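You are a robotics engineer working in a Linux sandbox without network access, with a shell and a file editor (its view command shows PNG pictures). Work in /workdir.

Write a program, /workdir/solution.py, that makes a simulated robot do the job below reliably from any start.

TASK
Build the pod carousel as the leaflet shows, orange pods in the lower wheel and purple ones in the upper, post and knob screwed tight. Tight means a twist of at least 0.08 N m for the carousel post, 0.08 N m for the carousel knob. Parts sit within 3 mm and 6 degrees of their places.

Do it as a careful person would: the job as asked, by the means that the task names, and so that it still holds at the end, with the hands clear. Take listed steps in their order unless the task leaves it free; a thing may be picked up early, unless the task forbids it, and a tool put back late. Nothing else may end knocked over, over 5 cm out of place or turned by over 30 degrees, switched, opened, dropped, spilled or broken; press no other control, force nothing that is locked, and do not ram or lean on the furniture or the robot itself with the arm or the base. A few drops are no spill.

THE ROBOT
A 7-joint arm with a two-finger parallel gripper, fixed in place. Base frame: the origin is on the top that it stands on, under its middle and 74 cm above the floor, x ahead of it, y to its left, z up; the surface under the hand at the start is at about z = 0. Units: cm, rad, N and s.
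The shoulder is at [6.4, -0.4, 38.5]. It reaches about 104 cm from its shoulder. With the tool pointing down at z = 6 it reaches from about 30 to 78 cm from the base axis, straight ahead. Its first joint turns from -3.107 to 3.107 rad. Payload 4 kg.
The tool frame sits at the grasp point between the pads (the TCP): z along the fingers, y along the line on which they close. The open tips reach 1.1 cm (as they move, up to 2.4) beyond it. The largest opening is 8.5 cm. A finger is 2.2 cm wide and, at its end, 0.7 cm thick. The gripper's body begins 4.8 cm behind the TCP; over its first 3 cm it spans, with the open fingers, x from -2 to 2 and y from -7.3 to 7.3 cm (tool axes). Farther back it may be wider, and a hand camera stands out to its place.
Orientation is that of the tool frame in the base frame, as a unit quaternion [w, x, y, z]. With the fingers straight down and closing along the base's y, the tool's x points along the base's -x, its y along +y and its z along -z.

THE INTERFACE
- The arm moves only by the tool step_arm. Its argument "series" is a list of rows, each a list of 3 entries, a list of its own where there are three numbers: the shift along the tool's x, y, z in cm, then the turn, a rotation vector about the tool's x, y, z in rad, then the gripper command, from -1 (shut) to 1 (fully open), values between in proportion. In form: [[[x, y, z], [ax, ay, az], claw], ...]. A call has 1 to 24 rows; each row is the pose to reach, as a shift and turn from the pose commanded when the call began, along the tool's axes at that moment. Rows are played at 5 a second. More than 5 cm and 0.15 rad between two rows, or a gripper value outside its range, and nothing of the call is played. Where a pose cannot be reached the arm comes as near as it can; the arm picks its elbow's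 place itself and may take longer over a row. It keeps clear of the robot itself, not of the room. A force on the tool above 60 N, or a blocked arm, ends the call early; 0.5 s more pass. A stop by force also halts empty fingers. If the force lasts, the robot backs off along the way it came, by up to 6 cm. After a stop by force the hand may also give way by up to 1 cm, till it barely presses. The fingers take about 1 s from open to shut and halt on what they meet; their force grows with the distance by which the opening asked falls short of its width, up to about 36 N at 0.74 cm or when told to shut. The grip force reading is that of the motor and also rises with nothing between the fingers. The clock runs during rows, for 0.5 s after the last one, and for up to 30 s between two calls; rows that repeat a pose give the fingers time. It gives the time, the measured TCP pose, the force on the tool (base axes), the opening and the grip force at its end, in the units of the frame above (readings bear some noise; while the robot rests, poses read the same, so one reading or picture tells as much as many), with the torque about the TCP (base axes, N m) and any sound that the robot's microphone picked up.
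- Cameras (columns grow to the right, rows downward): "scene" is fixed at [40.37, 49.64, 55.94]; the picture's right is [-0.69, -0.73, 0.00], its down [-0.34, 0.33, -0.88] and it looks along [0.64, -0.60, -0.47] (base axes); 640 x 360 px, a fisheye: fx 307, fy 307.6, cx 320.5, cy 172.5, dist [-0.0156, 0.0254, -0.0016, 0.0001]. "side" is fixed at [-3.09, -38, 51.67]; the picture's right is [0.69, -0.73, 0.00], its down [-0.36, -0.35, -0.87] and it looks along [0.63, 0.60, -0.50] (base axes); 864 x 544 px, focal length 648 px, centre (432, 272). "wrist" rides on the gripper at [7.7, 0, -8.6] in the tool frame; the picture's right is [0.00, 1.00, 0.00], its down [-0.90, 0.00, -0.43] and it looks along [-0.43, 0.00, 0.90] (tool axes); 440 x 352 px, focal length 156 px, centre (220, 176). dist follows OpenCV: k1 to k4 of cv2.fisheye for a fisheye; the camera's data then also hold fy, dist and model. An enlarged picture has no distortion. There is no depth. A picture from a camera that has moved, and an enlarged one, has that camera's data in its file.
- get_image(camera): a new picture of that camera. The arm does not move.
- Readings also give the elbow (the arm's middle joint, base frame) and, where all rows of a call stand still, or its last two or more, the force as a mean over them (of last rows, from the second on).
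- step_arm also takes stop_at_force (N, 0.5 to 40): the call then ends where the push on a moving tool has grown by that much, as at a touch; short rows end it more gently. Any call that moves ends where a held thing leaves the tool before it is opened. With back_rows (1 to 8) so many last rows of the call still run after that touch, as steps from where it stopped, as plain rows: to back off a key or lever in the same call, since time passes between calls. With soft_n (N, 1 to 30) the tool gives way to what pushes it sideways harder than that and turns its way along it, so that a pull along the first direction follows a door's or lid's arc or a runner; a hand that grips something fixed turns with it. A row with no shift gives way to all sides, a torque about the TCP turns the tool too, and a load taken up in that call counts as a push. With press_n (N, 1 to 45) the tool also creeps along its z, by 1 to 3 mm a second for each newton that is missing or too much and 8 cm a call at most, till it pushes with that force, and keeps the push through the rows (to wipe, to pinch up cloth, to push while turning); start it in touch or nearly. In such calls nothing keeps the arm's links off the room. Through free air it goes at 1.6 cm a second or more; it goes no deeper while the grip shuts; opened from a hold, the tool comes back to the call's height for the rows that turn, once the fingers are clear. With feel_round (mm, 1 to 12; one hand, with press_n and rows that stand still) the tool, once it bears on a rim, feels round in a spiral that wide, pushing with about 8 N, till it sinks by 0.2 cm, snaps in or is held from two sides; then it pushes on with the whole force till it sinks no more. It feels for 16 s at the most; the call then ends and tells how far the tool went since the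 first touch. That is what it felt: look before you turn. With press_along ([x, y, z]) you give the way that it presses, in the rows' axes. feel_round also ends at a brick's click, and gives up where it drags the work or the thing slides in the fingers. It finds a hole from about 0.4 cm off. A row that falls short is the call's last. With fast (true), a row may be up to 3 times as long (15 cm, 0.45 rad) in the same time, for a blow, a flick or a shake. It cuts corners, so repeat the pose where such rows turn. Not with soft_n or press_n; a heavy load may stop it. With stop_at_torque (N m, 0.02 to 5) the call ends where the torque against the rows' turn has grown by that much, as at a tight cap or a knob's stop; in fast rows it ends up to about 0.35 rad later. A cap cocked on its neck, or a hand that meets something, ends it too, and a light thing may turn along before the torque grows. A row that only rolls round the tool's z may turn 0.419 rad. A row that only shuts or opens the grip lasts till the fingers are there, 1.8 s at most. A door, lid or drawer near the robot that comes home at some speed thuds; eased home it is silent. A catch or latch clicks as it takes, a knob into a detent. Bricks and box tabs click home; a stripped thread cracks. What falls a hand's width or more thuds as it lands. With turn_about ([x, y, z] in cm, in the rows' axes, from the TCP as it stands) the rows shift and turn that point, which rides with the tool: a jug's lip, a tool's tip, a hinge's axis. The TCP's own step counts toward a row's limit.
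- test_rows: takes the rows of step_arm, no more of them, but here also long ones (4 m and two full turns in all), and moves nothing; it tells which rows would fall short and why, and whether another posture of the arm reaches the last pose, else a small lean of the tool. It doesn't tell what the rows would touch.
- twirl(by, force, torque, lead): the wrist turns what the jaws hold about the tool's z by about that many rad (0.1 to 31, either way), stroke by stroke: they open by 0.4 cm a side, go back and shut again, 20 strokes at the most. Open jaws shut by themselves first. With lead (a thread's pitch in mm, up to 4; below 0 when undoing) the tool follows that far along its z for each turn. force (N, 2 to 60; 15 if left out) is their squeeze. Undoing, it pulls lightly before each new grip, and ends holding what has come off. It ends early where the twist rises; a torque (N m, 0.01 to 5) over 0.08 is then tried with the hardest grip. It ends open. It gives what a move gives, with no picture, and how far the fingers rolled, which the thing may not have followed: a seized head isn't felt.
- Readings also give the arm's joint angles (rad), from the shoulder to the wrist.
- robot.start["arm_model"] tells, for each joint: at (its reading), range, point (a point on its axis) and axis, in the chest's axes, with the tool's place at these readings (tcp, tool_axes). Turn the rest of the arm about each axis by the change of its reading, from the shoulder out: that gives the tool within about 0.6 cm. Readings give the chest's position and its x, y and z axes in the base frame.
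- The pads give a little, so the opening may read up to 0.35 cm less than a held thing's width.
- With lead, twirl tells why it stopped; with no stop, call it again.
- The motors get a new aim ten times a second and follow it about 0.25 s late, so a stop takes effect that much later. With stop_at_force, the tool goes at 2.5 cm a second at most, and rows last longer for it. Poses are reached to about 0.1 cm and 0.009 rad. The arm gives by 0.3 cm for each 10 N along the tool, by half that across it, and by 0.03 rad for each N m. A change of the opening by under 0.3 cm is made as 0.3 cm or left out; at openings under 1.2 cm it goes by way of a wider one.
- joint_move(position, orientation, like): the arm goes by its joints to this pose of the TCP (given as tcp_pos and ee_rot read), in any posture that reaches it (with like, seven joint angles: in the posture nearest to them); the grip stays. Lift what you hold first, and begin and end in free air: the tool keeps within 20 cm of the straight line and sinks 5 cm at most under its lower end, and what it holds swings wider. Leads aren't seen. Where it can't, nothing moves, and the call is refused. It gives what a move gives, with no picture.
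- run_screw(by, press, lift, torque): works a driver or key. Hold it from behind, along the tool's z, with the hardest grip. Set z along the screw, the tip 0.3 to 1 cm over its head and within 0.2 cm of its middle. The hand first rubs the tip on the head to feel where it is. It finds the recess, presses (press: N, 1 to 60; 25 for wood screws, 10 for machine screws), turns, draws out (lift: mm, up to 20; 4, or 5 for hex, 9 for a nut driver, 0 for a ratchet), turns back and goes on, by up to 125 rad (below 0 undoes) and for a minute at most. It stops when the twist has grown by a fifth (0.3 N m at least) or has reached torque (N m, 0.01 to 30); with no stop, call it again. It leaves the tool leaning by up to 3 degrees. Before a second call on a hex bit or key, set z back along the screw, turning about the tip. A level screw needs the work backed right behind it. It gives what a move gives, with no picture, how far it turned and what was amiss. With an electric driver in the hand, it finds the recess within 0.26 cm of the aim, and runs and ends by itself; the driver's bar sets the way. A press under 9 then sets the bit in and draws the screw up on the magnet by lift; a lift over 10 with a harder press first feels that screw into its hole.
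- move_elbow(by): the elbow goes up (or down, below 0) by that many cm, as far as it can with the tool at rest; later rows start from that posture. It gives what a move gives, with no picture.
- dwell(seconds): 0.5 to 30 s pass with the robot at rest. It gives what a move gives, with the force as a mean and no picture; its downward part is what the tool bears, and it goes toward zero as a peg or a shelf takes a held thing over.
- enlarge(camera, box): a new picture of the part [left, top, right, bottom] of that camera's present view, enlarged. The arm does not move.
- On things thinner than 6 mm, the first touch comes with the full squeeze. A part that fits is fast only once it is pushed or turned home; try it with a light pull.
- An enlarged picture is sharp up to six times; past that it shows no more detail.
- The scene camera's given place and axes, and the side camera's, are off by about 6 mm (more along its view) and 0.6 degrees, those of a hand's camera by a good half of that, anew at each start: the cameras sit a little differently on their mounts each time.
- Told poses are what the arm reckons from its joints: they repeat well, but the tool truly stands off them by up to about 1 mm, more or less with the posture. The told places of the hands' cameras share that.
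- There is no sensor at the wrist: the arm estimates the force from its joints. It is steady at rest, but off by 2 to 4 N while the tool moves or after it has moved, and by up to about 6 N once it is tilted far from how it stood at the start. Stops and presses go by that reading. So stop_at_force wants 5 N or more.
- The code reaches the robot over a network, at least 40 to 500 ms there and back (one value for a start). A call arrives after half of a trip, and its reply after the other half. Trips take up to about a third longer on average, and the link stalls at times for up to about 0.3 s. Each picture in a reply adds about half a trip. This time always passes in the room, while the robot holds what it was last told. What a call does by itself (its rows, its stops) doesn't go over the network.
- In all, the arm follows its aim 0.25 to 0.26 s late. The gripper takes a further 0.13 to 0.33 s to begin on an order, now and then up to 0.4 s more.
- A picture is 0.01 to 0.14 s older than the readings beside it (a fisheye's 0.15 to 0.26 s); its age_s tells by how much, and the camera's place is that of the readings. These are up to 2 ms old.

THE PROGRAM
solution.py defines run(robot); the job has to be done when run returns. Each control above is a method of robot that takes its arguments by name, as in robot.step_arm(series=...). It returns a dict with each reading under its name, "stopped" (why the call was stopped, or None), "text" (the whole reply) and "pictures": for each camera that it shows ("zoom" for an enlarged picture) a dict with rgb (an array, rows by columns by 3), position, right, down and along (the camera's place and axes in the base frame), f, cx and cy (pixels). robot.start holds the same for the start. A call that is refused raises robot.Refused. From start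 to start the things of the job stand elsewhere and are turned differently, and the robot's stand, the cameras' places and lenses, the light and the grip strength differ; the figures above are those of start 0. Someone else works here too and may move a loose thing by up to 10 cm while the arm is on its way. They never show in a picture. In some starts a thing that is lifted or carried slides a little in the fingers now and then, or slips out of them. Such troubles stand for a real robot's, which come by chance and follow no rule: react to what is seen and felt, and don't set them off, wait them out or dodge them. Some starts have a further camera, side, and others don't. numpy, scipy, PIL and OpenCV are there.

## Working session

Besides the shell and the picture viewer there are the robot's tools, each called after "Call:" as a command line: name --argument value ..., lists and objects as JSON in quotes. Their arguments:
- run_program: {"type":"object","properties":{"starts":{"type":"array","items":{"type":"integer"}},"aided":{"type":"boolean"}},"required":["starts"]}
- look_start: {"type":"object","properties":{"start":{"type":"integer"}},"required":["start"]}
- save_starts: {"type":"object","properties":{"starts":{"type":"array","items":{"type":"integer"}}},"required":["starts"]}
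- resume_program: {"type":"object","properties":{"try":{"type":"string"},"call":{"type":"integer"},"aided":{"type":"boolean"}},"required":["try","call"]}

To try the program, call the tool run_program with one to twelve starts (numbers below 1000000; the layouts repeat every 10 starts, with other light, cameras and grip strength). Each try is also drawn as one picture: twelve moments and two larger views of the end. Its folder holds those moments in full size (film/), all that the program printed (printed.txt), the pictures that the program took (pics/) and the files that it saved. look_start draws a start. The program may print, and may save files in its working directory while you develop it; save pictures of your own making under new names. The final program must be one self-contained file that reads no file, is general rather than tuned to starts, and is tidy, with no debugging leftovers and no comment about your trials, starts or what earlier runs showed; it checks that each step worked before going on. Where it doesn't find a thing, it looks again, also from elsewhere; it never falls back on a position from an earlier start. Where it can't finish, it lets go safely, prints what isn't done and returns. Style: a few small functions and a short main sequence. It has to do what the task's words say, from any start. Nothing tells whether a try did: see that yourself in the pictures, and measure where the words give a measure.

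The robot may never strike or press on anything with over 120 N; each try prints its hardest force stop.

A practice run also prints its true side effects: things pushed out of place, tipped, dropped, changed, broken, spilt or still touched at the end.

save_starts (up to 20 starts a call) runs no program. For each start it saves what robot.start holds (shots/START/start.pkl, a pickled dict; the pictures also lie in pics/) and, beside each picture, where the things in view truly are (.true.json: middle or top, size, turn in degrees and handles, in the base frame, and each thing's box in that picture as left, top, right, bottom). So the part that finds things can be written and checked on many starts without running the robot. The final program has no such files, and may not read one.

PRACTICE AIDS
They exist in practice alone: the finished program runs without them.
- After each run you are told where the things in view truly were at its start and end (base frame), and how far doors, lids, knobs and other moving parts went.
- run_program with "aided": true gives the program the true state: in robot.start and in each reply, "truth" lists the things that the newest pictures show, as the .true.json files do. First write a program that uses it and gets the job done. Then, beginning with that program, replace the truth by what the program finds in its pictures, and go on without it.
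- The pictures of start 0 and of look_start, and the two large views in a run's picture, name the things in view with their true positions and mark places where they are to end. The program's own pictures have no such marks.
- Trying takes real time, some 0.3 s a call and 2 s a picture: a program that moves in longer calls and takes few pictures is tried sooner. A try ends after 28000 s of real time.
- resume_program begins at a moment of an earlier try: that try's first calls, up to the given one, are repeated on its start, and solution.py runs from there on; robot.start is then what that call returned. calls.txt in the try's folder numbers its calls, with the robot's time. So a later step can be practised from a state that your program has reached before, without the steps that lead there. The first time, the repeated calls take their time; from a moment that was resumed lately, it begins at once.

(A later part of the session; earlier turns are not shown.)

```bash
cd /workdir && cat src/a_geom.py src/b_see.py
```

```text
"""Builds the pod carousel, finding its parts with the wrist camera. Lengths are in cm, angles in rad."""
from dataclasses import dataclass
from functools import lru_cache
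from itertools import product

import cv2
import numpy as np
from numpy.linalg import inv, norm
from scipy.ndimage import binary_fill_holes
from scipy.optimize import least_squares
from scipy.spatial.transform import Rotation

X, Y, Z = np.eye(3)
DEG = np.pi / 180


class GiveUp(Exception):
    """The job cannot go on."""


class Retry(Exception):
    """A step went wrong and has to begin again."""


# ---------------------------------------------------------------- poses (4 x 4 matrices, also in stacks)

def shift(v):
    v = np.asarray(v, float)
    pose = np.tile(np.eye(4), v.shape[:-1] + (1, 1))
    pose[..., :3, 3] = v
    return pose


def turn(axis, angle=1.0):
    v = np.asarray(angle, float)[..., None] * axis
    pose = shift(0 * v)
    pose[..., :3, :3] = Rotation.from_rotvec(v.reshape(-1, 3)).as_matrix().reshape(v.shape + (3,))
    return pose


def up(height):
    return shift(np.asarray(height, float)[..., None] * Z)


def carry(pose, points):
    return np.asarray(points) @ pose[..., :3, :3].swapaxes(-1, -2) + pose[..., None, :3, 3]


def place_of(pose):
    return pose[..., :3, 3]


def rotvec(pose):
    return Rotation.from_matrix(pose[:3, :3]).as_rotvec()


def heading(v):
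    return np.arctan2(v[..., 1], v[..., 0])


def circle(count):
    angle = np.arange(count) * 2 * np.pi / count
    return np.stack([np.cos(angle), np.sin(angle), 0 * angle], 1)


# ---------------------------------------------------------------- the parts

class Shape:
    """A part made of turned bodies, each given by its section as (radius, height) corners, anticlockwise.

    rests: the tilts in degrees at which it can lie, the usual one first.
    grip: how far up its axis it is held and how wide it is there.
    """

    def __init__(self, name, colour, section, rests=(0,), grip=None, cup=None):
        self.name, self.colour, self.rests, self.grip = name, colour, rests, grip
        bodies = [(np.zeros(3), section)] + [(at, cup) for at in (CUPS if cup else ())]
        self.height = max(z for _, z in section)
        self.cones = np.array([[*at[:2], *a, *b] for at, s in bodies for a, b in zip(s, s[1:] + s[:1]) if a[0] + b[0]])
        rims = [self.rim(at, *corners) for at, s in bodies for corners in zip(s[-1:] + s, s, s[1:] + s[:1]) if corners[1][0]]
        self.rims = [np.concatenate(column) for column in zip(*rims)]
        self.pieces = [np.vstack([[x, y, 0] + r * circle(20) + z * Z for r, z in ((r0, z0), (r1, z1))])
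                       for x, y, r0, z0, r1, z1 in self.cones if z1 > z0]
        self.pieces += [box((0, 3), (-0.5, 0.5), (0, 0.8)) @ turn(Z, k * 90 * DEG)[:3, :3] for k in range(4 if cup else 0)]
        self.hull = np.vstack(self.pieces)
        self.radius = norm(self.hull[:, :2], axis=1).max()

    @staticmethod
    def rim(at, before, corner, after):
        """Points round a corner of the section, their tangents, the normals on both sides and whether it is sharp."""
        ring = circle(max(16, int(30 * corner[0])))
        sides = [np.subtract(b, a) / norm(np.subtract(b, a)) for a, b in ((before, corner), (corner, after))]
        sharp = np.full(len(ring), sides[0] @ sides[1] < 0.8)
        return (at + corner[0] * ring + corner[1] * Z, np.cross(Z, ring), *(dz * ring - dr * Z for dr, dz in sides), sharp)

    def outline(self, eye):
        """Points and tangents of the edges that face an eye, all in the part's frame."""
        points, tangents, first, second, sharp = self.rims
        front = [((eye - points) * normal).sum(1) > 0 for normal in (first, second)]
        shown = (front[0] != front[1]) | (sharp & front[0])
        points, tangents = [points[shown]], [tangents[shown]]
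        for x, y, r0, z0, r1, z1 in self.cones:
            v = eye - [x, y, z0]
            cosine = ((z1 - z0) * r0 + (r1 - r0) * v[2]) / ((z1 - z0) * norm(v[:2]) + 1e-9)
            if z1 > z0 and abs(cosine) < 1:
                count = int(np.ceil(np.hypot(r1 - r0, z1 - z0) / 0.2))
                for angle in heading(v) + np.arccos(cosine) * np.array([-1, 1]):
                    out = np.cos(angle) * X + np.sin(angle) * Y
                    side = (r1 - r0) * out + (z1 - z0) * Z
                    points.append([x, y, z0] + r0 * out + np.outer((np.arange(count) + 0.5) / count, side))
                    tangents.append(np.tile(side / norm(side), (count, 1)))
        return np.vstack(points), np.vstack(tangents)

    def hides(self, points, eye):
        """Which of the points the part hides from an eye, all in the part's frame."""
        x, y, r0, z0, r1, z1 = self.cones.T[:, None]
        way = (eye - points) / norm(eye - points, axis=1, keepdims=True)
        px, py, pz, dx, dy, dz = (column[:, None] for column in (*points.T, *way.T))
        px, py, pz, dr, dh = px - x, py - y, pz - z0, r1 - r0, z1 - z0 + 1e-4
        radius, growth = r0 - 0.02 * np.sign(z1 - z0) + pz * dr / dh, dz * dr / dh
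        a, b, c = dx * dx + dy * dy - growth ** 2, px * dx + py * dy - radius * growth, px * px + py * py - radius ** 2
        with np.errstate(invalid='ignore', divide='ignore'):
            far = (np.sqrt(b * b - a * c) * np.array([-1, 1])[:, None, None] - b) / a
            along = (pz + far * dz) / dh
            return ((far > 0.1) & (along > 0) & (along < 1)).any((0, 2))


def box(*spans):
    return np.array(list(product(*spans)), float)


def tube(radius, height):
    return [(0.75, 0), (radius, 0), (radius, height), (0.75, height)]


def pod(name, colour):
    section = [(0, 0), (1.8, 0), (2.15, 4.25), (2.4, 4.25), (2.4, 4.4), (0, 4.4)]
    return Shape(name, colour, section, (0, 82, 180), (3.7, 4.8))


CUPS = 5.5 * circle(4)
FOOT = Shape('foot', 'black', [(0, 0), (5.8, 0), (6, 0.3), (6, 1), (1.6, 1.85), (0.4, 1.85), (0.4, 2.8), (0, 2.8)])
POST = Shape('post', 'grey', [(0, 0), (1.48, 0), (1.48, 1.4), (0.69, 1.4), (0.69, 11.87), (0.53, 12.1), (0.28, 12.1),
                              (0.28, 13.1), (0, 13.1)], (94, 0), (9, 1.4))
BEARING = Shape('bearing', 'brass', tube(1.9, 1.2), (0,), (0.6, 3.8))
WHEEL = Shape('wheel', 'green', tube(1.37, 2.4), (0,), (1.8, 2.8),
              cup=[(0, 0), (2.43, 0), (2.58, 1.6), (2.29, 1.6), (2.12, 0.35), (0, 0.35)])
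SLEEVE = Shape('sleeve', 'grey', tube(1.3, 4.4), (0, 90), (2.8, 2.6))
KNOB = Shape('knob', 'black', [(0, 0), (0.98, 0), (0.98, 1.2), (0.8, 1.8), (0.8, 2.6), (1.68, 3.03), (1.68, 4.37), (1.4, 4.8),
                               (0, 4.8)], (78, 0, 180), (3.7, 3.4))
ORANGE, PURPLE = pod('orange pod', 'orange'), pod('purple pod', 'purple')
SHAPES = [FOOT, POST, BEARING, WHEEL, SLEEVE, KNOB, ORANGE, PURPLE]


@dataclass(eq=False)
class Thing:
    shape: Shape
    pose: np.ndarray
    match: float = 0.0
    blur: float = 9.0

    def point(self, height):
        return carry(self.pose, [height * Z])[0]

    @property
    def middle(self):
        return self.point(self.shape.height / 2)

    @property
    def pieces(self):
        return [carry(self.pose, piece) for piece in self.shape.pieces]

    def hides(self, points, eye):
        back = inv(self.pose)
        return self.shape.hides(carry(back, points), carry(back, [eye])[0])


def resting(shape, tilt, yaw, xy):
    """The part lying on the table, its middle over xy."""
    pose = turn(Z, yaw) @ turn(Y, tilt * DEG) @ up(-shape.height / 2)
    return Thing(shape, shift([*xy[:2], -carry(pose, shape.hull)[:, 2].min()]) @ pose)


# ---------------------------------------------------------------- the hand

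LENS = shift([7.7, 0, -8.6]) @ turn(Y, -25.58 * DEG) @ turn(Z, 90 * DEG)
FOCAL, WIDE, HIGH = 156, 440, 352


def tip(opening):
    """How far the finger tips reach beyond the TCP."""
    return np.sqrt(5.75 ** 2 - (opening / 2 - 0.55) ** 2) - 3.3


def hand_boxes(opening):
    """The fingers, their links and the palm as spans along the tool's axes."""
    h, t = opening / 2, tip(opening)
    finger = [((-1.1, 1.1), (h, h + 0.7), (t - 3.75, t)), ((-0.8, 0.8), (h + 0.7, h + 1.35), (t - 3.75, t - 0.7)),
              ((-1.4, 1.4), (h, h + 3.2), (t - 5.5, t - 3.4)), ((-1.9, 1.9), (h, 6.3 + opening / 8.5), (-9, t - 5)),
              ((-1.9, 1.9), (0.6 * h, h), (-9, t - 5.6))]
    return [(x, (side * y[0], side * y[1]), z) for side in (-1, 1) for x, y, z in finger] + [((-1.9, 1.9), (-3.7, 3.7), (-9.3, -4.8))]


def skin(spans, spacing):
    """Points on the surface of a box."""
    lines = [np.linspace(a, b, int(np.ceil(abs(b - a) / spacing)) + 1) for a, b in spans]
    points = box(*lines)
    return points[np.isclose(points[..., None], spans).any((1, 2))]


@lru_cache(None)
def hand_points(opening):
    """Points on the whole hand, with its cameras and the wrist."""
    fittings = [((-5.5, -3.3), (-1.7, 1.7), (-12.2, -8.7)), ((3.5, 9.8), (-1.4, 1.4), (-12, -8.6)),
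                ((3.5, 7.8), (-4.4, 4.4), (-17, -14.2))]
    wrist = [(3.8 if z > -25 else 5) * circle(16) + z * Z for z in np.arange(-9.4, -36, -1.8)]
    return np.vstack([skin(spans, 0.75 if spans[0][1] < 1.2 else 1.4) for spans in hand_boxes(opening) + fittings] + wrist)


def pointing(yaw, lean):
    """The tool with its fingers down, then leant by lean toward yaw, the side that its camera is on."""
    return turn(Z, yaw) @ turn(Y, -np.asarray(lean)) @ turn(X, np.pi)


# ---------------------------------------------------------------- the arm's joints, with the elbow up

SHOULDER, UPPER_ARM, FOREARM, HAND = np.array([6.0, 0, 38.5]), 42.08, 31.43, 30.95


def joints(tool):
    wrist = place_of(tool) - HAND * tool[..., :3, 2] - SHOULDER
    elbow = np.arccos(np.clip(((wrist ** 2).sum(-1) - UPPER_ARM ** 2 - FOREARM ** 2) / (2 * UPPER_ARM * FOREARM), -1, 1))
    shoulder = (np.arctan2(norm(wrist[..., :2], axis=-1), wrist[..., 2])
                - np.arctan2(FOREARM * np.sin(elbow), UPPER_ARM + FOREARM * np.cos(elbow)))
    rest = turn(Y, -shoulder - elbow) @ turn(Z, -heading(wrist)) @ tool @ turn(Z, np.pi)
    side = np.where(rest[..., 0, 2] < 0, -1, 1)
    return np.stack([heading(wrist), shoulder, 0 * elbow, elbow, -np.arctan2(side * rest[..., 1, 2], side * rest[..., 0, 2]),
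                     side * np.arccos(rest[..., 2, 2].clip(-1, 1)), -np.arctan2(side * rest[..., 2, 1], -side * rest[..., 2, 0])], -1)


def tool_at(q):
    q = np.moveaxis(q, -1, 0)
    return (shift(SHOULDER) @ turn(Z, q[0]) @ turn(Y, q[1]) @ up(UPPER_ARM) @ turn(Z, -q[2]) @ turn(Y, q[3]) @ up(FOREARM)
            @ turn(Z, -q[4]) @ turn(Y, q[5]) @ turn(Z, np.pi - q[6]) @ up(HAND))


def strain(tools, rise):
    """The cost of moving straight up by rise from these poses: it grows near limits and the wrist's dead point."""
    heights = np.linspace(0, rise, int(rise / 3) + 2)
    q = joints(up(heights)[:, None] @ tools)
    spare = np.min([q[..., 3] - 0.3, 2.48 - q[..., 3], abs(q[..., 5]) - 0.3, 1.97 - abs(q[..., 5]), 2.85 - abs(q[..., 6]),
                    2.1 - q[..., 1], 2.9 - abs(q[..., 0])], (0, 1))
    smooth = abs(np.diff(q, axis=0)).max((0, 2)) < 0.4
    return np.where(smooth & (spare > 0), 4 * np.maximum(0.25 - spare, 0), np.inf)


# ---------------------------------------------------------------- pictures

class View:
    """A wrist picture with its camera's pose, as logarithms of brightness, red over green and green over blue."""

    def __init__(self, picture, tool, opening, mount=np.eye(4)):
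        self.told = shift(picture['position'])
        self.told[:3, :3] = np.transpose([picture['right'], picture['down'], picture['along']])
        self.focal, self.centre = picture['f'], np.array([picture['cx'], picture['cy']]) - 0.5
        self.tool, self.opening, self.camera = tool, opening, self.told @ mount
        logs = np.log(cv2.GaussianBlur(picture['rgb'].astype(np.float32), (0, 0), 0.7) + 4)
        self.image = np.dstack([logs.mean(2), logs[..., 0] - logs[..., 1], logs[..., 1] - logs[..., 2]])
        self.size = self.image.shape[:2]
        self.slopes = {}

    @property
    def eye(self):
        return place_of(self.camera)

    def project(self, points):
        v = carry(inv(self.camera), points)
        return self.centre + self.focal * v[..., :2] / np.maximum(v[..., 2:], 0.3)

    def on_level(self, pixel, z):
        ray = self.camera[:3, :3] @ [*(pixel - self.centre), self.focal]
        return self.eye + ray * (z - self.eye[2]) / min(ray[2], -1e-3)

    def inside(self, pixels, margin=2):
        return ((pixels > margin) & (pixels < np.array(self.size[::-1]) - 1 - margin)).all(-1)

    def paint(self, pieces, grow=0):
        """The pixels that these convex pieces cover."""
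        mask = np.zeros(self.size, np.uint8)
        for piece in pieces:
            corners = np.clip(self.project(piece), -3000, 3000) * 16
            cv2.fillConvexPoly(mask, cv2.convexHull(corners.astype(np.int32)), 1, cv2.LINE_8, 4)
        return widen(mask, grow)

    def hand_mask(self):
        return self.paint([carry(self.tool, box(*spans)) for spans in hand_boxes(self.opening)], 0.045 * self.focal)

    def behind_hand(self, points):
        back = inv(self.tool)
        start, eye = carry(back, points)[:, None, :, None], carry(back, [self.eye])[0][:, None]
        with np.errstate(invalid='ignore', divide='ignore'):
            cuts = (np.array(hand_boxes(self.opening)) - start) / (eye - start)
        return (np.maximum(cuts.min(3).max(2), 0) < cuts.max(3).min(2)).any(1)

    def edge(self, pixels, normals, blur):
        """From 0 to 1: how plain a step in colour lies across the normals at these pixels."""
        if blur not in self.slopes:
            smooth = cv2.GaussianBlur(self.image * np.float32([1, 2.5, 2]), (0, 0), blur)
            self.slopes[blur] = [cv2.Sobel(smooth, -1, k, 1 - k, scale=(blur + 0.5) / 3.2) for k in (1, 0)]
        pixels = pixels.astype(np.float32)
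        across = sum(cv2.remap(slope, pixels, None, cv2.INTER_LINEAR) * normals[:, k, None].astype(np.float32)
                     for k, slope in enumerate(self.slopes[blur]))
        step = np.sqrt(np.einsum('ijk,ijk->ij', across, across))
        return step / (step + 0.6)


def disc(radius):
    return cv2.getStructuringElement(cv2.MORPH_ELLIPSE, (2 * int(round(radius)) + 1,) * 2)


def widen(mask, pixels):
    return cv2.dilate(mask.astype(np.uint8), disc(pixels)) > 0


def visible_edges(view, things, others=()):
    """The things' edge points that the view shows, their normals in the picture, and their share of all edge points."""
    points, ahead = [], []
    for thing in things:
        at, tangent = thing.shape.outline(carry(inv(thing.pose), [view.eye])[0])
        points.append(carry(thing.pose, at))
        ahead.append(carry(thing.pose, at + 0.01 * tangent))
    some = slice(None, None, sum(map(len, points)) // 500 + 1)
    points, ahead = np.vstack(points)[some], np.vstack(ahead)[some]
    own = ~np.any([thing.hides(points, view.eye) for thing in things], 0)
    points, ahead = points[own], ahead[own]
    pixels = view.project(points)
    shown = view.inside(pixels) & ~view.behind_hand(points)
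    for other in others:
        shown &= ~other.hides(points, view.eye)
    way = (view.project(ahead) - pixels)[shown]
    return points[shown], way[:, ::-1] * [1, -1] / (norm(way, axis=1, keepdims=True) + 1e-12), shown.mean()


def fit(view, things, slack, others=(), axes=np.eye(4)):
    """Moves the things, as one body, onto the view's edges. Returns how well they then match, from 0 to 1.

    slack: how far they may be off, as three shifts and three turns along the axes.
    """
    random = np.random.default_rng(0)
    slack = np.array(slack, float)
    spread = np.diag(slack)
    for _ in range(5):
        points, normals, _ = visible_edges(view, things, others)
        if len(points) < 20:
            return 0.0
        frame = shift(things[0].middle - place_of(axes)) @ axes
        pixels = view.project(points)
        nudges = frame @ shift(np.eye(6, 3) * 1e-4) @ turn(np.eye(6, 3, -3) * 1e-4) @ inv(frame)
        motion = (view.project(carry(nudges, points)) - pixels) / 1e-4
        best = np.zeros(6)
        for _ in range(3):
            tries = best + random.standard_normal((200, 6)) @ spread
            moves = np.tensordot(tries, motion, 1)
            reach = (moves * normals).sum(2).std(0).mean()
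            blur = 2.0 ** np.clip(np.round(np.log2(reach / 2 + 1e-6)), 0, 3)
            elite = tries[np.argsort(-view.edge(pixels + moves, normals, blur).mean(1))[:30]]
            best = elite.mean(0)
            spread = np.linalg.cholesky(0.8 * np.cov(elite.T) + 0.2 * spread.T @ spread + 1e-14 * np.eye(6)).T
        for thing in things:
            thing.pose = frame @ shift(best[:3]) @ turn(best[3:]) @ inv(frame) @ thing.pose
    points, normals, _ = visible_edges(view, things, others)
    if len(points) < 20:
        return 0.0
    gap = max(2.0, 0.09 * view.focal / norm(things[0].middle - view.eye))
    before, at, after = view.edge(view.project(points) + np.multiply.outer([-gap, 0, gap], normals), normals, 1.0)
    return float(np.mean((at > 0.1) & (at > before) & (at > after)) + at.mean() + np.percentile(at, 25)) / 3
```

```bash
cd /workdir && cat src/c_find.py src/d_room.py src/e_arm.py
```

```text
# ---------------------------------------------------------------- finding things

def tints(view, wood):
    """For each colour of the parts, how far each pixel leans toward it: about 0 on the table, 1 on such a part."""
    smooth = cv2.GaussianBlur(view.image, (0, 0), 0.7)
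    red, yellow = smooth[..., 1] - wood[0], smooth[..., 2] - wood[1]
    grey, warm = -red / 0.26 - yellow / 0.48, red / 0.4 + yellow
    return {'grey': grey, 'black': grey, 'orange': warm, 'brass': warm,
            'green': np.minimum(-red / 0.4, (yellow - red) / 0.28), 'purple': np.minimum(red - yellow, -yellow) / 0.55}


def has_colour(view, thing, wood, tint):
    """Whether the thing's place in the view has its colour, and the surroundings have not."""
    scale = view.focal / norm(thing.middle - view.eye)
    mask = view.paint(thing.pieces)
    around = widen(mask, scale) & ~widen(mask, 0.3 * scale)
    light, red, yellow = np.median(view.image[mask], 0) - [np.median(view.image[around, 0]), *wood]
    inner, outer = (np.percentile(tint[thing.shape.colour][area], share) for area, share in ((mask, 80), (around, 70)))
    shade = {'orange': red > 0.42 * yellow, 'brass': red < 0.42 * yellow, 'black': light < -0.45, 'grey': light > -0.75}
    return outer < 0.55 and inner - outer > 0.45 and shade.get(thing.shape.colour, True)


def blobs(mask, least):
    count, labels, stats, _ = cv2.connectedComponentsWithStats(mask.astype(np.uint8))
    return [labels == k for k in range(1, count) if stats[k, cv2.CC_STAT_AREA] >= least]


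def guesses(view, blob, shape, tilt):
    """The two likeliest ways in which the part, at this tilt, could lie so as to make the blob."""
    pixels = np.argwhere(blob)[:, ::-1]
    centre, main = pixels.mean(0), np.linalg.eigh(np.cov(pixels.T))[1][:, 1]
    yaw = heading(view.on_level(centre + main, 1) - view.on_level(centre, 1))
    turns = range(0, 90, 10) if shape is WHEEL else range(0, 360, 180 if shape is POST else 30) if tilt % 180 else [0]
    shares = (0.3, 0.4, 0.5, 0.6) if shape is POST else (0.6,) if len(turns) > 1 else (0.4, 0.6, 0.8, 1)
    found = []
    for extra, share in product(turns, shares):
        thing = resting(shape, tilt, yaw + extra * DEG, (0, 0))
        anchor = thing.point((1 - share if tilt == 180 else share) * shape.height)
        thing.pose = shift(view.on_level(centre, anchor[2]) - anchor) @ thing.pose
        scale = view.focal / norm(thing.middle - view.eye)
        mask = view.paint(thing.pieces)
        if scale < (1.8 if shape is FOOT else 4) or not (0.15 if shape.colour == 'grey' else 0.3) < len(pixels) / (mask.sum() + 1) < 1.6:
            break
        if widen(mask, 0.6 * scale)[blob].mean() > 0.85:
            points, normals, share_seen = visible_edges(view, [thing])
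            if share_seen > 0.85:
                found.append((view.edge(view.project(points)[None], normals, 2.0).mean(), extra, thing))
    found.sort(key=lambda guess: -guess[0])
    return [thing for _, _, thing in found[:1] + [guess for guess in found if guess[1] != found[0][1]][:1]]


def settle(view, thing, slack, others=()):
    """Fits a thing that lies on the table: along it, across it and in its turn. Returns how well it matches."""
    lying = abs(thing.pose[2, 2]) < 0.7
    long = 2.5 if lying and thing.shape is POST else 1
    spin = slack / (0.5 * thing.shape.height) if lying else slack / 4 if thing.shape is WHEEL else 0
    thing.match = fit(view, [thing], [slack * long, slack, 0, 0, 0, spin], others, turn(Z, heading(thing.pose[:3, 2])))
    thing.blur = norm(thing.middle - view.eye) / view.focal
    return thing.match


def detect(view, wood, hidden, known, wanted):
    """The parts in the view, apart from the known ones and hidden pixels. wanted: pairs of shape and tilt."""
    tint = tints(view, wood)
    plain = (tint['green'] < 0.5) & (tint['purple'] < 0.5)
    dark = view.image[..., 0] < np.median(view.image[..., 0]) - 0.5
    seeds = [(tint['green'] > 0.5, ['green']), (tint['purple'] > 0.5, ['purple']), (tint['brass'] > 0.6, ['orange', 'brass']),
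             (plain & dark & (tint['grey'] > 0.5), ['black']), (plain & (tint['grey'] > 0.7), ['black', 'grey']),
             (plain & (tint['grey'] > 0.35), ['grey'])]
    scale = view.focal / view.eye[2]
    masks = [view.paint(thing.pieces, 0.4 * scale) for thing in known]
    found = []
    for seed, colours in seeds:
        seed = cv2.morphologyEx((seed & ~hidden).astype(np.uint8), cv2.MORPH_CLOSE, np.ones((3, 3)))
        for blob in blobs(binary_fill_holes(seed) if len(blobs(seed, 30000)) == 0 else seed, max(15, 1.2 * scale ** 2)):
            around = widen(blob, 1.2 * scale) & ~widen(blob, 0.4 * scale) & ~hidden
            if (tint['grey'][around] < 0.55).sum() <= 0.45 * around.sum() or any(mask[blob].mean() > 0.85 for mask in masks):
                continue
            fits = [thing for shape, tilt in wanted if shape.colour in colours for thing in guesses(view, blob, shape, tilt)
                    if settle(view, thing, 0.3) > 0.25 and settle(view, thing, 0.1) > 0.33
                    and view.paint(thing.pieces, 3)[blob].mean() > 0.8 and has_colour(view, thing, wood, tint)]
            if fits:
                found.append(max(fits, key=lambda thing: thing.match))
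                masks.append(view.paint(found[-1].pieces, 0.4 * scale))
    return found


# ---------------------------------------------------------------- what stands where

REACH, CELL, TALL = 125, 0.25, 28.0
GROUND = box(np.arange(-REACH, REACH) + 0.5, np.arange(-REACH, REACH) + 0.5, [0])
ROBOT = [box((-12, 12), (-13.5, 22.5), (0, 10.5)), np.vstack([[6, 0, z] + 6.5 * circle(16) for z in (0, 45)])]


class Room:
    """The loose parts, the carousel so far, and which squares of the table have been seen bare."""

    def __init__(self, stack, wood):
        self.stack, self.wood = stack, wood
        self.loose, self.doubted, self.upset = [], [], set()
        self.last_seen = stack[0].middle if stack else None
        self.oddness, self.weight = np.ones(len(GROUND)), np.full(len(GROUND), 1e-9)

    def see(self, view, held=()):
        """Takes in a picture: forgets what has gone, adds what is new and marks the bare table."""
        scale = view.focal / view.eye[2]
        pieces = [piece for thing in [*self.stack, *held] for piece in thing.pieces]
        hidden = view.hand_mask() | view.paint(pieces, 0.6 * scale)
        tint = tints(view, self.wood)
        odd = np.max([tint['grey'], tint['green'], tint['purple'], tint['brass'] - 0.3], 0)
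        for thing in list(self.loose):
            mask = view.paint(thing.pieces)
            if mask.sum() > 60 and view.inside(view.project(np.vstack(thing.pieces))).all() and not hidden[mask].any():
                if np.mean(odd[mask] > 0.4) < 0.05:
                    self.loose.remove(thing)
        sharp = [thing for thing in self.loose if thing.blur < 1.3 * norm(thing.middle - view.eye) / view.focal]
        wanted = [(shape, tilt) for shape in SHAPES[1:] for tilt in shape.rests[:None if shape in self.upset else 1]]
        for thing in detect(view, self.wood, hidden, sharp + self.doubted, wanted):
            self.add(thing)
        covered = view.paint([piece for thing in self.loose + self.stack for piece in thing.pieces], 0.6 * scale)
        pixels = view.project(GROUND)
        near = np.flatnonzero(view.inside(pixels) & (norm(GROUND - view.eye, axis=1) < 2.2 * view.eye[2]))
        column, row = pixels[near].round().astype(int).T
        weight = view.eye[2] ** 2 / norm(GROUND[near] - view.eye, axis=1) ** 4 * np.where(covered, 0.01, ~hidden)[row, column]
        self.weight[near] += weight
        self.oddness[near] += (np.where(covered, 0.2, odd.clip(0, 1))[row, column] - self.oddness[near]) * weight / self.weight[near]

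    def add(self, thing):
        rivals = [old for old in self.loose if norm(old.middle - thing.middle) < (5 if old.shape is thing.shape is POST else 3)]
        if all(thing.match > old.match - 0.1 * (old.shape is thing.shape) for old in rivals):
            self.loose = [old for old in self.loose if old not in rivals] + [thing]

    def relief(self, without=None):
        things = [thing for thing in self.loose + self.stack if thing is not without]
        return Relief(ROBOT + [piece for thing in things for piece in thing.pieces], self.oddness)

    def clearings(self):
        """For each square of the table, the distance to anything but bare table."""
        free = (self.oddness < 0.33) & (self.relief().at(GROUND, 1) == 0)
        free = cv2.medianBlur(free.reshape(2 * REACH, -1).astype(np.uint8), 3)
        return cv2.distanceTransform(free, cv2.DIST_L2, 5).ravel()


class Relief:
    """Heights over the table: of known things, widened by three margins, and of whatever may stand on unknown ground."""

    def __init__(self, pieces, oddness):
        cells = int(2 * REACH / CELL)
        heights = np.zeros((cells, cells), np.float32)
        for piece in sorted(pieces, key=lambda piece: piece[:, 2].max()):
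            corners = ((piece[:, 1::-1] + REACH) / CELL - 0.5) * 16
            cv2.fillConvexPoly(heights, cv2.convexHull(corners.astype(np.int32)), float(piece[:, 2].max()), cv2.LINE_8, 4)
        odd = cv2.medianBlur((oddness > 0.45).reshape(2 * REACH, -1).astype(np.uint8), 3)
        odd[:REACH + 13, REACH - 15:REACH + 24] = 0
        large = cv2.morphologyEx(cv2.morphologyEx(odd, cv2.MORPH_CLOSE, disc(2)), cv2.MORPH_OPEN, disc(3))
        unknown = np.maximum(5 * odd, TALL * large).astype(np.float32)
        self.maps = [heights] + [cv2.dilate(heights, disc(margin / CELL)) for margin in (0.5, 1.25)]
        self.maps += [cv2.resize(cv2.dilate(unknown, disc(margin)), heights.shape, interpolation=cv2.INTER_NEAREST)
                      for margin in (0, 2)]

    def at(self, points, layer):
        index = ((points[..., :2] + REACH) / CELL).astype(int).clip(0, len(self.maps[0]) - 1)
        return self.maps[layer][index[..., 0], index[..., 1]]

    def crowding(self, points):
        """For each set of points: infinite if it touches something known, else a cost for coming near things."""
        z = points[..., 2]
        sunk = [self.at(points, layer) - z for layer in range(5)]
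        cost = 1.5 * (sunk[1].max(-1) > -0.08) + 0.5 * (sunk[2].max(-1) > -0.08)
        cost += sum(weight * np.sqrt(np.maximum(depth, 0).sum(-1)) for weight, depth in zip((1.0, 0.1), sunk[3:]))
        return np.where(sunk[0].max(-1) > -0.08, np.inf, cost)

    def danger(self, points):
        """How deep points in transit come into the space that is to be left over things."""
        known, unknown = (np.maximum(self.at(points, layer) + 1.2 - points[..., 2], 0).max() for layer in (2, 4))
        return 10 * known + unknown


# ---------------------------------------------------------------- moving and looking

class Arm:
    """The robot, with the pose it was last told, the part it holds and the true place of its camera."""

    def __init__(self, robot, room):
        self.robot, self.room = robot, room
        self.held, self.mount, self.claw = None, np.eye(4), 1.0
        self.read(robot.start)
        self.aim = self.pose

    def read(self, reply):
        w, x, y, z = reply['ee_rot']
        self.pose = shift(reply['tcp_pos'])
        self.pose[:3, :3] = Rotation.from_quat([x, y, z, w]).as_matrix()
        self.q, self.opening = np.array(reply['joint angles']), reply['opening']
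        return reply

    def finish(self, reply, goal):
        """Takes in the reply to a move; tells whether the goal was reached."""
        self.read(reply)
        error = inv(goal) @ self.pose
        arrived = not reply['stopped'] and norm(place_of(error)) < 0.25 and norm(rotvec(error)) < 0.02
        self.aim = goal if arrived else self.pose
        if self.held and self.opening < self.held.shape.grip[1] - 0.55:
            self.lose()
        return arrived

    def lose(self):
        shape, self.held = self.held.shape, None
        self.room.upset.add(shape)
        self.room.last_seen = place_of(self.pose) * [1, 1, 0]
        raise Retry(f'the {shape.name} left the fingers')

    @property
    def load(self):
        return [Thing(self.held.shape, self.pose @ self.held.pose)] if self.held else []

    def body(self):
        """Points on the hand and on what it holds, in the tool's frame."""
        hand = hand_points(round(self.opening, 1))
        return np.vstack([hand, carry(self.held.pose, self.held.shape.hull)]) if self.held else hand

    def line(self, goal, force=None, step=4.0):
        """Moves straight to a pose, stopping at a touch if a force is given; tells whether it got there."""
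        start, way = self.aim, inv(self.aim) @ goal
        count = int(max(norm(place_of(way)) / step, norm(rotvec(way)) / 0.12)) + 1
        shares = np.arange(1, count + 1)[:24] / count
        rows = [[(place_of(way) * share).tolist(), (rotvec(way) * share).tolist(), self.claw] for share in shares]
        reply = self.robot.step_arm(series=rows, **({'stop_at_force': force} if force else {}))
        end = start @ shift(rows[-1][0]) @ turn(rows[-1][1])
        return self.finish(reply, end) and (count <= 24 or self.line(goal, force, step))

    def grip(self, opening):
        self.claw = float(np.clip(opening / 4.25 - 1, -1, 1))
        self.finish(self.robot.step_arm(series=[[[0, 0, 0], [0, 0, 0], self.claw]] * 2), self.aim)

    def swing(self, goal):
        """Goes to a pose by the joints, in pieces short enough to keep to the foreseen path."""
        start, end = self.q, joints(goal)
        count = int(abs(end - start)[:6].max() / 0.8) + 1
        for q in np.linspace(start, end, count + 1)[1:]:
            pose = tool_at(q)
            x, y, z, w = Rotation.from_matrix(pose[:3, :3]).as_quat().tolist()
            self.finish(self.robot.joint_move(position=place_of(pose).tolist(), orientation=[w, x, y, z], like=q.tolist()), pose)

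    def route(self, goal):
        """How far to rise before and after the swing to a pose, for the lowest path that clears everything."""
        relief, body = self.room.relief(), self.body()
        options = []
        for level in range(0, 50, 4):
            ends = [lifted(pose, level) for pose in (self.aim, goal)]
            path = tool_at(np.linspace(self.q if ends[0] is self.aim else joints(ends[0]), joints(ends[1]), 24))
            options.append((relief.danger(carry(path[1:-1], body)) + 0.01 * level, level, ends))
        return min(options, key=lambda option: option[:2])[2]

    def travel(self, goal):
        way = inv(self.aim) @ goal
        if norm(place_of(way)) < 1.5 and norm(rotvec(way)) < 0.1:
            self.line(goal)
            return
        start, end = self.route(goal)
        if start is not self.aim:
            self.line(start)
        self.swing(end)
        if end is not goal and not self.line(goal):
            raise Retry('the arm fell short')

    def picture(self, frame=None):
        reply = self.robot.enlarge(camera='wrist', box=frame) if frame else self.robot.get_image(camera='wrist')
        return View(reply['pictures']['zoom' if frame else 'wrist'], self.pose, self.opening, self.mount)

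    def zoom(self, things, margin=1.2):
        """An enlarged picture of these things."""
        points = carry(inv(self.pose @ LENS @ self.mount), np.vstack([piece for thing in things for piece in thing.pieces]))
        size = np.array([WIDE, HIGH])
        pixels = (size / 2 + FOCAL * points[:, :2] / np.maximum(points[:, 2:], 1)).clip(0, size)
        low, high = pixels.min(0), pixels.max(0)
        half = size / 2 * np.clip(((high - low + 2 * margin * FOCAL / norm(points.mean(0))) / size).max(), 1 / 6, 0.99)
        centre = np.clip((low + high) / 2, half, size - half)
        return self.picture([*(centre - half).tolist(), *(centre + half).tolist()])

    def effort(self, tools):
        return 0.25 * norm((joints(tools) - self.q) * [1, 1, 1, 1, 1, 1, 0.5], axis=-1)

    def look_at(self, point, distances=(21, 26, 32), avoid=()):
        """Brings the camera over a point with a free view of it, from another side than any of the eyes to avoid."""
        options = box(np.arange(0, 360, 20) * DEG, np.array([0, 25, 50, -25]) * DEG, distances, np.array([-10, 8]) * DEG)
        yaw, lean, distance, inward = options.T
        aims = place_of(LENS) + distance[:, None] * (np.outer(np.cos(inward), Z) - np.outer(np.sin(inward), X))
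        tools = shift(point) @ pointing(yaw, lean) @ shift(-aims)
        eyes = place_of(tools @ LENS)
        slant = (eyes - point) / distance[:, None]
        cost = strain(tools, 0) + self.effort(tools) + 0.08 * distance + 4 * (1 - slant[:, 2])
        for eye in avoid:
            cost += 3 * (slant @ (eye - point) / norm(eye - point) > 0.97)
        if self.held and self.held.shape is WHEEL:
            cost += 2 * (inward > 0)
        relief, body = self.room.relief(), self.body()
        for k in np.argsort(cost)[:min(120, np.isfinite(cost).sum())]:
            cost[k] += 3 * relief.danger(carry(tools[k], body) - 1.5 * Z) - 1000
        if cost.min() > -980:
            return False
        self.travel(tools[cost.argmin()])
        return True


def lifted(pose, level):
    """The pose raised straight up toward a level, as far as the arm can follow."""
    for rise in np.arange(level - pose[2, 3], 1, -2):
        if np.isfinite(strain(pose[None], rise)[0]):
            return up(rise) @ pose
    return pose
```

```bash
cd /workdir && cat src/f_job.py
```

```text
# ---------------------------------------------------------------- getting one's bearings

def sweep(arm, xy, yaws, frames):
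    """Pictures taken while the hand turns round high over a place."""
    out = np.subtract(xy[:2], SHOULDER[:2])
    xy = SHOULDER[:2] + out * np.clip(norm(out), 32, 58) / norm(out)
    views = []
    for yaw in yaws:
        arm.travel(shift([*xy, 38]) @ pointing(heading(out) + yaw * DEG, 0))
        views += [arm.picture(frame) for frame in frames]
    return views


def wood_colour(views, point, share):
    """The table's colour round a point, taken at this percentile of the pixels there."""
    ground = GROUND[norm(GROUND - point * [1, 1, 0], axis=1) < 30]
    samples = []
    for view in views:
        pixels = view.project(ground)
        column, row = pixels[view.inside(pixels)].astype(int).T
        samples.append(view.image[row, column, 1:][~view.hand_mask()[row, column]])
    return np.percentile(np.vstack(samples), share, axis=0)


def find_foot(arm):
    here = place_of(arm.pose)
    arm.line(lifted(arm.aim, 36))
    for angle, frames in product((0, 25, -25, 50, -50), ([None], TILES)):
        place = carry(turn(Z, angle * DEG), [here])[0]
        views = sweep(arm, place, (-135, -45, 45, 135), frames)
        wood = wood_colour(views, place, 70)
        feet = [foot for view in views for foot in detect(view, wood, view.hand_mask(), [], [(FOOT, 0)])]
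        for foot in sorted(feet, key=lambda foot: -foot.match)[:2]:
            sweep(arm, foot.middle, [-144], [])
            view = arm.zoom([foot], 3)
            if settle(view, foot, 1.0) and fit(view, [foot], [0.3, 0.3, 0.8, 0, 0, 0]) > 0.4:
                return foot
    raise GiveUp('the foot was not found')


def calibrate(arm, foot):
    """Finds the camera's true place on the hand, from how the foot looks from several sides."""
    relief, sights = arm.room.relief(), []
    for yaw, lean, aim in CALIBRATION_POSES:
        tools = shift(foot.middle) @ pointing(heading(foot.middle) + np.add(yaw, (0, 15, -15, 30, -30)) * DEG, lean * DEG) @ shift(np.negative(aim))
        safe = [tool for tool, cost in zip(tools, strain(tools, 0)) if cost < 9 and not relief.danger(carry(tool, arm.body()))]
        if safe:
            arm.travel(safe[0])
            view, seen = arm.zoom([foot]), Thing(FOOT, foot.pose)
            if fit(view, [seen], [0.5, 0.5, 0.5, 0, 0, 0]) and fit(view, [seen], [0.1, 0.1, 0.2, 0, 0, 0]) > 0.35:
                sights.append((view.told, carry(inv(view.told), [seen.point(1)])[0]))
    if len(sights) < 5:
        raise Retry('too few views of the foot')

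    def misfit(x):
        misses = []
        for told, seen in sights:
            miss, way = carry(inv(told @ shift(x[:3]) @ turn(x[3:6])), [x[6:]])[0] - seen, seen / norm(seen)
            misses.append((miss - 0.75 * way * (miss @ way)) / (0.001 * norm(seen)))
        return np.concatenate([*misses, x[:3] / 0.5, x[3:6] / 0.007, [(x[8] - 1) / 0.1]])

    x = least_squares(misfit, [0] * 6 + [*foot.point(1)], loss='soft_l1').x
    arm.mount, foot.pose = shift(x[:3]) @ turn(x[3:6]), shift([*x[6:8], 0])


def survey(arm):
    """Finds the foot, calibrates the camera on it and maps the table."""
    foot = find_foot(arm)
    views = sweep(arm, foot.middle, range(-144, 145, 72), TILES)
    for calibrated in (False, True):
        if calibrated:
            calibrate(arm, foot)
        arm.room = Room([foot], wood_colour(views, foot.middle, 58))
        for view in views:
            view.camera = view.told @ arm.mount
            arm.room.see(view)


def search(arm, shape):
    """A loose part of this shape; if none is known, looks round the table for one."""
    room, looked = arm.room, []
    while not any(thing.shape is shape for thing in room.loose):
        places = GROUND[(room.oddness < 0.33) & (norm(GROUND - room.stack[0].middle, axis=1) < 60)]
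        for place in looked:
            places = places[norm(places - place, axis=1) > 17]
        if len(places) < 20:
            raise Retry(f'no {shape.name} was found')
        looked.append(places[norm(places - room.last_seen, axis=1).argmin()])
        if len(looked) > 1:
            room.upset.add(shape)
        if arm.look_at(looked[-1], (32, 38)):
            room.see(arm.picture([95, 0, 345, 200]))
            room.see(arm.picture())
    parts = [thing for thing in room.loose if thing.shape is shape]
    if shape in (ORANGE, PURPLE):
        return max(parts, key=lambda thing: norm(thing.middle))
    return max(parts, key=lambda thing: thing.match - 0.002 * norm(thing.middle))


def locate_carousel(arm):
    """Looks down on the carousel and corrects its place and the turn of its wheels."""
    stack, eyes = arm.room.stack, []
    for attempt in range(4):
        if not arm.look_at(stack[0].point(12 if len(stack) > 1 else 2), avoid=eyes):
            break
        if attempt:
            fit(arm.picture(), stack, [4, 4, 0, 0, 0, 0.3], arm.load)
        view = arm.zoom(stack)
        eyes.append(view.eye)
        fit(view, stack, [0.4, 0.4, 0, 0, 0, 0.1], arm.load)
        for wheel in (thing for thing in stack if thing.shape is WHEEL):
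            tier = [wheel] + pods_in(wheel, stack)
            fit(view, tier, [0, 0, 0, 0, 0, 0.05], arm.load + [thing for thing in stack if thing not in tier])
        if fit(view, stack, [0.05, 0.05, 0, 0, 0, 0], arm.load) > 0.3:
            return view
    raise Retry('the carousel was not seen')


def pods_in(wheel, stack):
    return [thing for thing in stack if thing.shape in (ORANGE, PURPLE) and abs(thing.pose[2, 3] - wheel.pose[2, 3]) < 1]


# ---------------------------------------------------------------- planning holds and places

def grasps(part):
    """The tool poses that close level across the part, with the finger tips just clear of what lies under them."""
    axis, (height, width) = part.pose[:3, 2], part.shape.grip
    if abs(axis[2]) < 0.7:
        yaws, height = heading(axis) + np.array([0, np.pi]), min(height, 6)
    else:
        yaws = heading(part.pose[:3, 0]) + np.arange(45, 405, 90) * DEG if part.shape is WHEEL else SPINS
        height = height if axis[2] > 0 else min(height, 1.5)
    yaw, lean = box(yaws, np.arange(-60, 71, 10) * DEG).T
    tools = shift(part.point(height)) @ pointing(yaw, lean) @ up(1.1 - tip(width))
    lowest = carry(tools, box((-1.1, 1.1), [0], [tip(width)]))[..., 2].min(1)
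    return up(np.maximum(0, (1.05 if part.shape is WHEEL else 0.2) - lowest)) @ tools


def rate(relief, tools, opening, rise):
    """The cost of working at these tool poses and of rising from them."""
    cost = strain(tools, rise) + 1.5 * (1 + tools[:, 2, 2]) + 0.5 * np.maximum(-tools[:, 2, 0], 0)
    some = np.isfinite(cost)
    cost[some] += relief.crowding(carry(tools[some], hand_points(round(opening, 1))))
    return cost


@dataclass
class Seats:
    """Poses at which a part may be put down, their costs, and the length of the straight way down to them."""
    poses: np.ndarray
    costs: np.ndarray
    run_in: float = 0.0
    screwed: bool = False

    def best(self, relief, shape, hold):
        """The least cost, and its seat, for a part that has this pose in the hand."""
        if self.screwed and hold[2, 2] > -0.98:
            return np.inf, None
        cost = self.costs + rate(relief, self.poses @ inv(hold), shape.grip[1] + 0.8, self.run_in + 3)
        return cost.min(), self.poses[cost.argmin()]


def carousel_seats(stack, shape):
    """Where the next part goes."""
    column = [thing for thing in stack if thing.shape not in (ORANGE, PURPLE)]
    level = sum({FOOT: 1.85, POST: 1.4}.get(thing.shape, thing.shape.height) for thing in column)
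    wheels = [thing for thing in column if thing.shape is WHEEL]
    centre, spins, top = shift(place_of(stack[0].pose)), SPINS, 14.95
    if shape in (ORANGE, PURPLE):
        cups = [wheels[-1].pose @ shift(cup + 0.35 * Z) for cup in CUPS]
        taken = [pod.pose for pod in pods_in(wheels[-1], stack)]
        cups = [cup for cup in cups if all(norm(place_of(cup - pod)) > 3 for pod in taken)]
        poses = np.concatenate([cup @ turn(Z, spins) for cup in cups])
        return Seats(poses, np.zeros(len(poses)), 4.4)
    if shape is WHEEL and wheels:
        spins = heading(wheels[0].pose[:3, 0]) + np.arange(4) * 90 * DEG
    level, top = {POST: (1.85, 2.8), KNOB: (13.95, top)}.get(shape, (level, top))
    return Seats(centre @ up(level) @ turn(Z, spins), 0 * spins, top - level, shape in (POST, KNOB))


def table_seats(room, part, tilt):
    """Bare places, handy for the arm, where the part can be put down to be taken again."""
    spare = room.clearings() - (7 if tilt % 180 and part.shape is POST else part.shape.radius)
    cost = (0.015 * norm(GROUND - part.middle, axis=1) + 0.3 * np.maximum(7 - spare, 0) + 99 * (spare < 1.5)
            + 0.15 * np.maximum(abs(norm(GROUND - SHOULDER * X, axis=1) - 45) - 13, 0))
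    poses, costs = [], []
    for _ in range(6):
        k = cost.argmin()
        poses += [resting(part.shape, tilt, spin, GROUND[k]).pose for spin in SPINS[::2]]
        costs += [cost[k]] * len(SPINS[::2])
        cost[norm(GROUND - GROUND[k], axis=1) < 10] = 99
    return Seats(np.array(poses), np.array(costs), 4.0)


def plan_grasp(arm, part):
    """The tool pose and opening with which to take the part, if possible so that it can go straight to its place."""
    room, shape, tools = arm.room, part.shape, grasps(part)
    relief, cleared = room.relief(), room.relief(part)
    openings = shape.grip[1] + np.array([1.6, 0.9])
    costs = np.array([rate(relief, tools, opening, HOVER) for opening in openings]) + [[0], [0.7]] + arm.effort(up(HOVER) @ tools)
    lying = [tilt for tilt in shape.rests if tilt % 180]
    for tilt in [None, 0] + lying:
        seats = carousel_seats(room.stack, shape) if tilt is None else table_seats(room, part, tilt)
        total, known = costs.copy(), {}
        for k in np.flatnonzero(np.isfinite(costs.min(0))):
            hold = inv(tools[k]) @ part.pose
            key = tuple(hold[:3, 2].round(2) + 0)
            if key not in known:
                known[key] = seats.best(cleared, shape, hold)[0]
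            total[:, k] += known[key]
        if total.min() < np.isfinite(costs.min()) * (np.nan_to_num(costs.min()) + 9):
            width, k = np.unravel_index(total.argmin(), total.shape)
            return tools[k], openings[width]
    return None, None


# ---------------------------------------------------------------- handling

def confirm(arm, part):
    """Looks at the part and its neighbours from where the hand is; returns it as it lies now, if it is there."""
    room = arm.room
    room.see(arm.picture())
    near = [thing for thing in room.loose if thing.shape is part.shape and norm(thing.middle - part.middle) < 2.5]
    if near:
        view = arm.zoom(near, 1.5)
        others = [thing for thing in room.loose + room.stack if thing is not near[0] and norm(thing.middle - part.middle) < 20]
        seen = Thing(part.shape, near[0].pose)
        settle(view, seen, 0.35, others)
        if settle(view, seen, 0.08, others) > 0.33 and visible_edges(view, [seen], others)[2] > 0.4:
            near[0].pose, near[0].match, near[0].blur = seen.pose, seen.match, seen.blur
            return near[0]


def examine(arm, part):
    """Looks at a doubtful part from two sides, and forgets it if it does not show."""
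    eyes = []
    while len(eyes) < 2 and arm.look_at(part.middle, avoid=eyes):
        if confirm(arm, part):
            return
        eyes.append(place_of(arm.pose @ LENS))
    for thing in [thing for thing in arm.room.loose if thing.shape is part.shape and norm(thing.middle - part.middle) < 2.5]:
        arm.room.loose.remove(thing)
        arm.room.doubted.append(thing)


def take(arm, shape):
    """Lifts a part of this shape off the table."""
    part = None
    for _ in range(8):
        fresh, part = bool(part), part or search(arm, shape)
        arm.room.last_seen = part.middle
        tool, opening = plan_grasp(arm, part)
        way = inv(arm.aim) @ up(HOVER) @ tool if opening else None
        if fresh and opening and norm(place_of(way)) < 1.5 and norm(rotvec(way)) < 0.15:
            break
        if opening:
            arm.grip(max(opening, 6.5))
            arm.travel(up(HOVER) @ tool)
        doubtful, part = part, confirm(arm, part) if opening else None
        if not part:
            examine(arm, doubtful)
    else:
        raise Retry(f'found no hold on the {shape.name}')
    arm.grip(opening)
    arm.line(up(HOVER - 0.5) @ tool)
    if not arm.line(tool, force=6):
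        arm.line(up(HOVER) @ tool)
        raise Retry(f'met something on the way to the {shape.name}')
    arm.grip(shape.grip[1] - 0.3 if shape in (ORANGE, PURPLE) else 0)
    arm.room.loose.remove(part)
    arm.held = Thing(shape, inv(tool) @ part.pose)
    arm.line(up(HOVER) @ tool)
    check_hold(arm)


def check_hold(arm):
    """Measures how the part sits in the fingers; returns how far that is from what was believed."""
    held, view = arm.held, arm.zoom(arm.load, 1.5)
    pivot, fits = shift(place_of(up(tip(arm.opening) - 1.1))), []
    for pitch, drop in product((0, 0.2, -0.2, 0.45, -0.45), (0, 0.7)):
        seen = Thing(held.shape, up(-drop) @ arm.pose @ pivot @ turn(Y, pitch) @ inv(pivot) @ held.pose)
        axis = arm.pose[:3, :3].T @ seen.pose[:3, 2]
        axes, spin = arm.pose @ turn(Y, np.arctan2(axis[0], axis[2])), 0.04 * (held.shape is WHEEL)
        fit(view, [seen], [0.25, 0.04, 0.25, 0, 0.06, spin], axes=axes)
        seen.match = fit(view, [seen], [0.06, 0.02, 0.06, 0, 0.02, spin / 3], axes=axes)
        fits.append(seen)
        if seen.match > 0.42:
            break
    seen = max(fits, key=lambda thing: thing.match - 0.04 * (thing is not fits[0]))
    if seen.match < 0.25:
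        arm.lose()
    before, held.pose = held.pose, inv(arm.pose) @ seen.pose
    return norm(carry(before, held.shape.hull) - carry(held.pose, held.shape.hull), axis=1).max()


def lower(arm, seats, gap):
    """Brings the held part down onto the best of the seats, to end gap above it; returns the seat and the height left."""
    for _ in range(4):
        cost, seat = seats.best(arm.room.relief(), arm.held.shape, arm.held.pose)
        if not np.isfinite(cost):
            raise Retry(f'no way to put the {arm.held.shape.name} down')
        arm.travel(up(seats.run_in + 2) @ seat @ inv(arm.held.pose))
        if check_hold(arm) < 0.5:
            break
    tool = seat @ inv(arm.held.pose)
    arm.line(up(seats.run_in + 0.8) @ tool)
    arm.line(up(gap) @ tool, force=6)
    return seat, arm.load[0].pose[2, 3] - seat[2, 3]


def release(arm, rise):
    shape, arm.held = arm.held.shape, None
    arm.grip(shape.grip[1] + 0.8)
    arm.line(up(rise) @ arm.aim)


def set_aside(arm):
    """Puts the held part on the table, upright if the hold allows it."""
    part, relief = arm.load[0], arm.room.relief()
    options = [table_seats(arm.room, part, tilt) for tilt in sorted(part.shape.rests) if tilt < 180]
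    costs = [seats.best(relief, part.shape, arm.held.pose)[0] + 9 * k for k, seats in enumerate(options)]
    part.pose, _ = lower(arm, options[np.argmin(costs)], -0.03)
    part.match = 0.5
    release(arm, HOVER)
    arm.room.upset.add(part.shape)
    arm.room.loose.append(part)


def screw(arm):
    """Turns the held part down its thread until it is tight."""
    shape, arm.held = arm.held.shape, None
    for _ in range(5):
        reply = arm.read(arm.robot.twirl(by=31, force=20, torque=TIGHT, lead=1.25 if shape is POST else 1.0))
        if 'rose' in reply['text']:
            break
    arm.aim = arm.pose
    arm.grip(shape.grip[1] + 1.6)
    arm.line(up(HOVER) @ arm.aim)


def mount(arm):
    """Puts the held part in its place on the carousel."""
    shape, stack = arm.held.shape, arm.room.stack
    for _ in range(4):
        locate_carousel(arm)
        seats = carousel_seats(stack, shape)
        seat, left = lower(arm, seats, 0.15 if shape in (ORANGE, PURPLE) else 0.2 if seats.screwed else -0.03)
        if left < (0.8 if seats.screwed else 0.35):
            break
        arm.line(up(seats.run_in + 2 - left) @ arm.aim)
    else:
        raise Retry(f'the {shape.name} did not go into place')
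    if seats.screwed:
        screw(arm)
    else:
        release(arm, max(seats.run_in + 2, 5))
    stack.append(Thing(shape, seat))


def install(arm, shape):
    """Fetches a part and mounts it, taking it afresh where the first hold does not suit."""
    for _ in range(8):
        try:
            if not arm.held:
                take(arm, shape)
            if carousel_seats(arm.room.stack, shape).best(arm.room.relief(), shape, arm.held.pose)[0] < 12:
                return mount(arm)
            set_aside(arm)
        except Retry as trouble:
            print('again:', trouble)
    raise GiveUp(f'the {shape.name} could not be mounted')


TILES = [[0, 24, 220, 200], [220, 24, 440, 200]]
CALIBRATION_POSES = [(135, 0, (7.7, 0, 33)), (120, 0, (0, 0, 14)), (70, 0, (7, 9, 15)), (30, 25, (0, 0, 19)),
                     (0, 0, (10, 0, 17)), (-50, 0, (1, 0, 13)), (-90, 0, (7, -9, 15)), (-120, 25, (3, 0, 15))]
SPINS = np.arange(0, 360, 15) * DEG
HOVER, TIGHT = 7.0, 0.15
ORDER = [POST, BEARING, WHEEL] + 4 * [ORANGE] + [SLEEVE, WHEEL] + 4 * [PURPLE] + [KNOB]


def run(robot):
    arm = Arm(robot, Room([], None))
    survey(arm)
    for shape in ORDER:
        install(arm, shape)
    locate_carousel(arm)
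```

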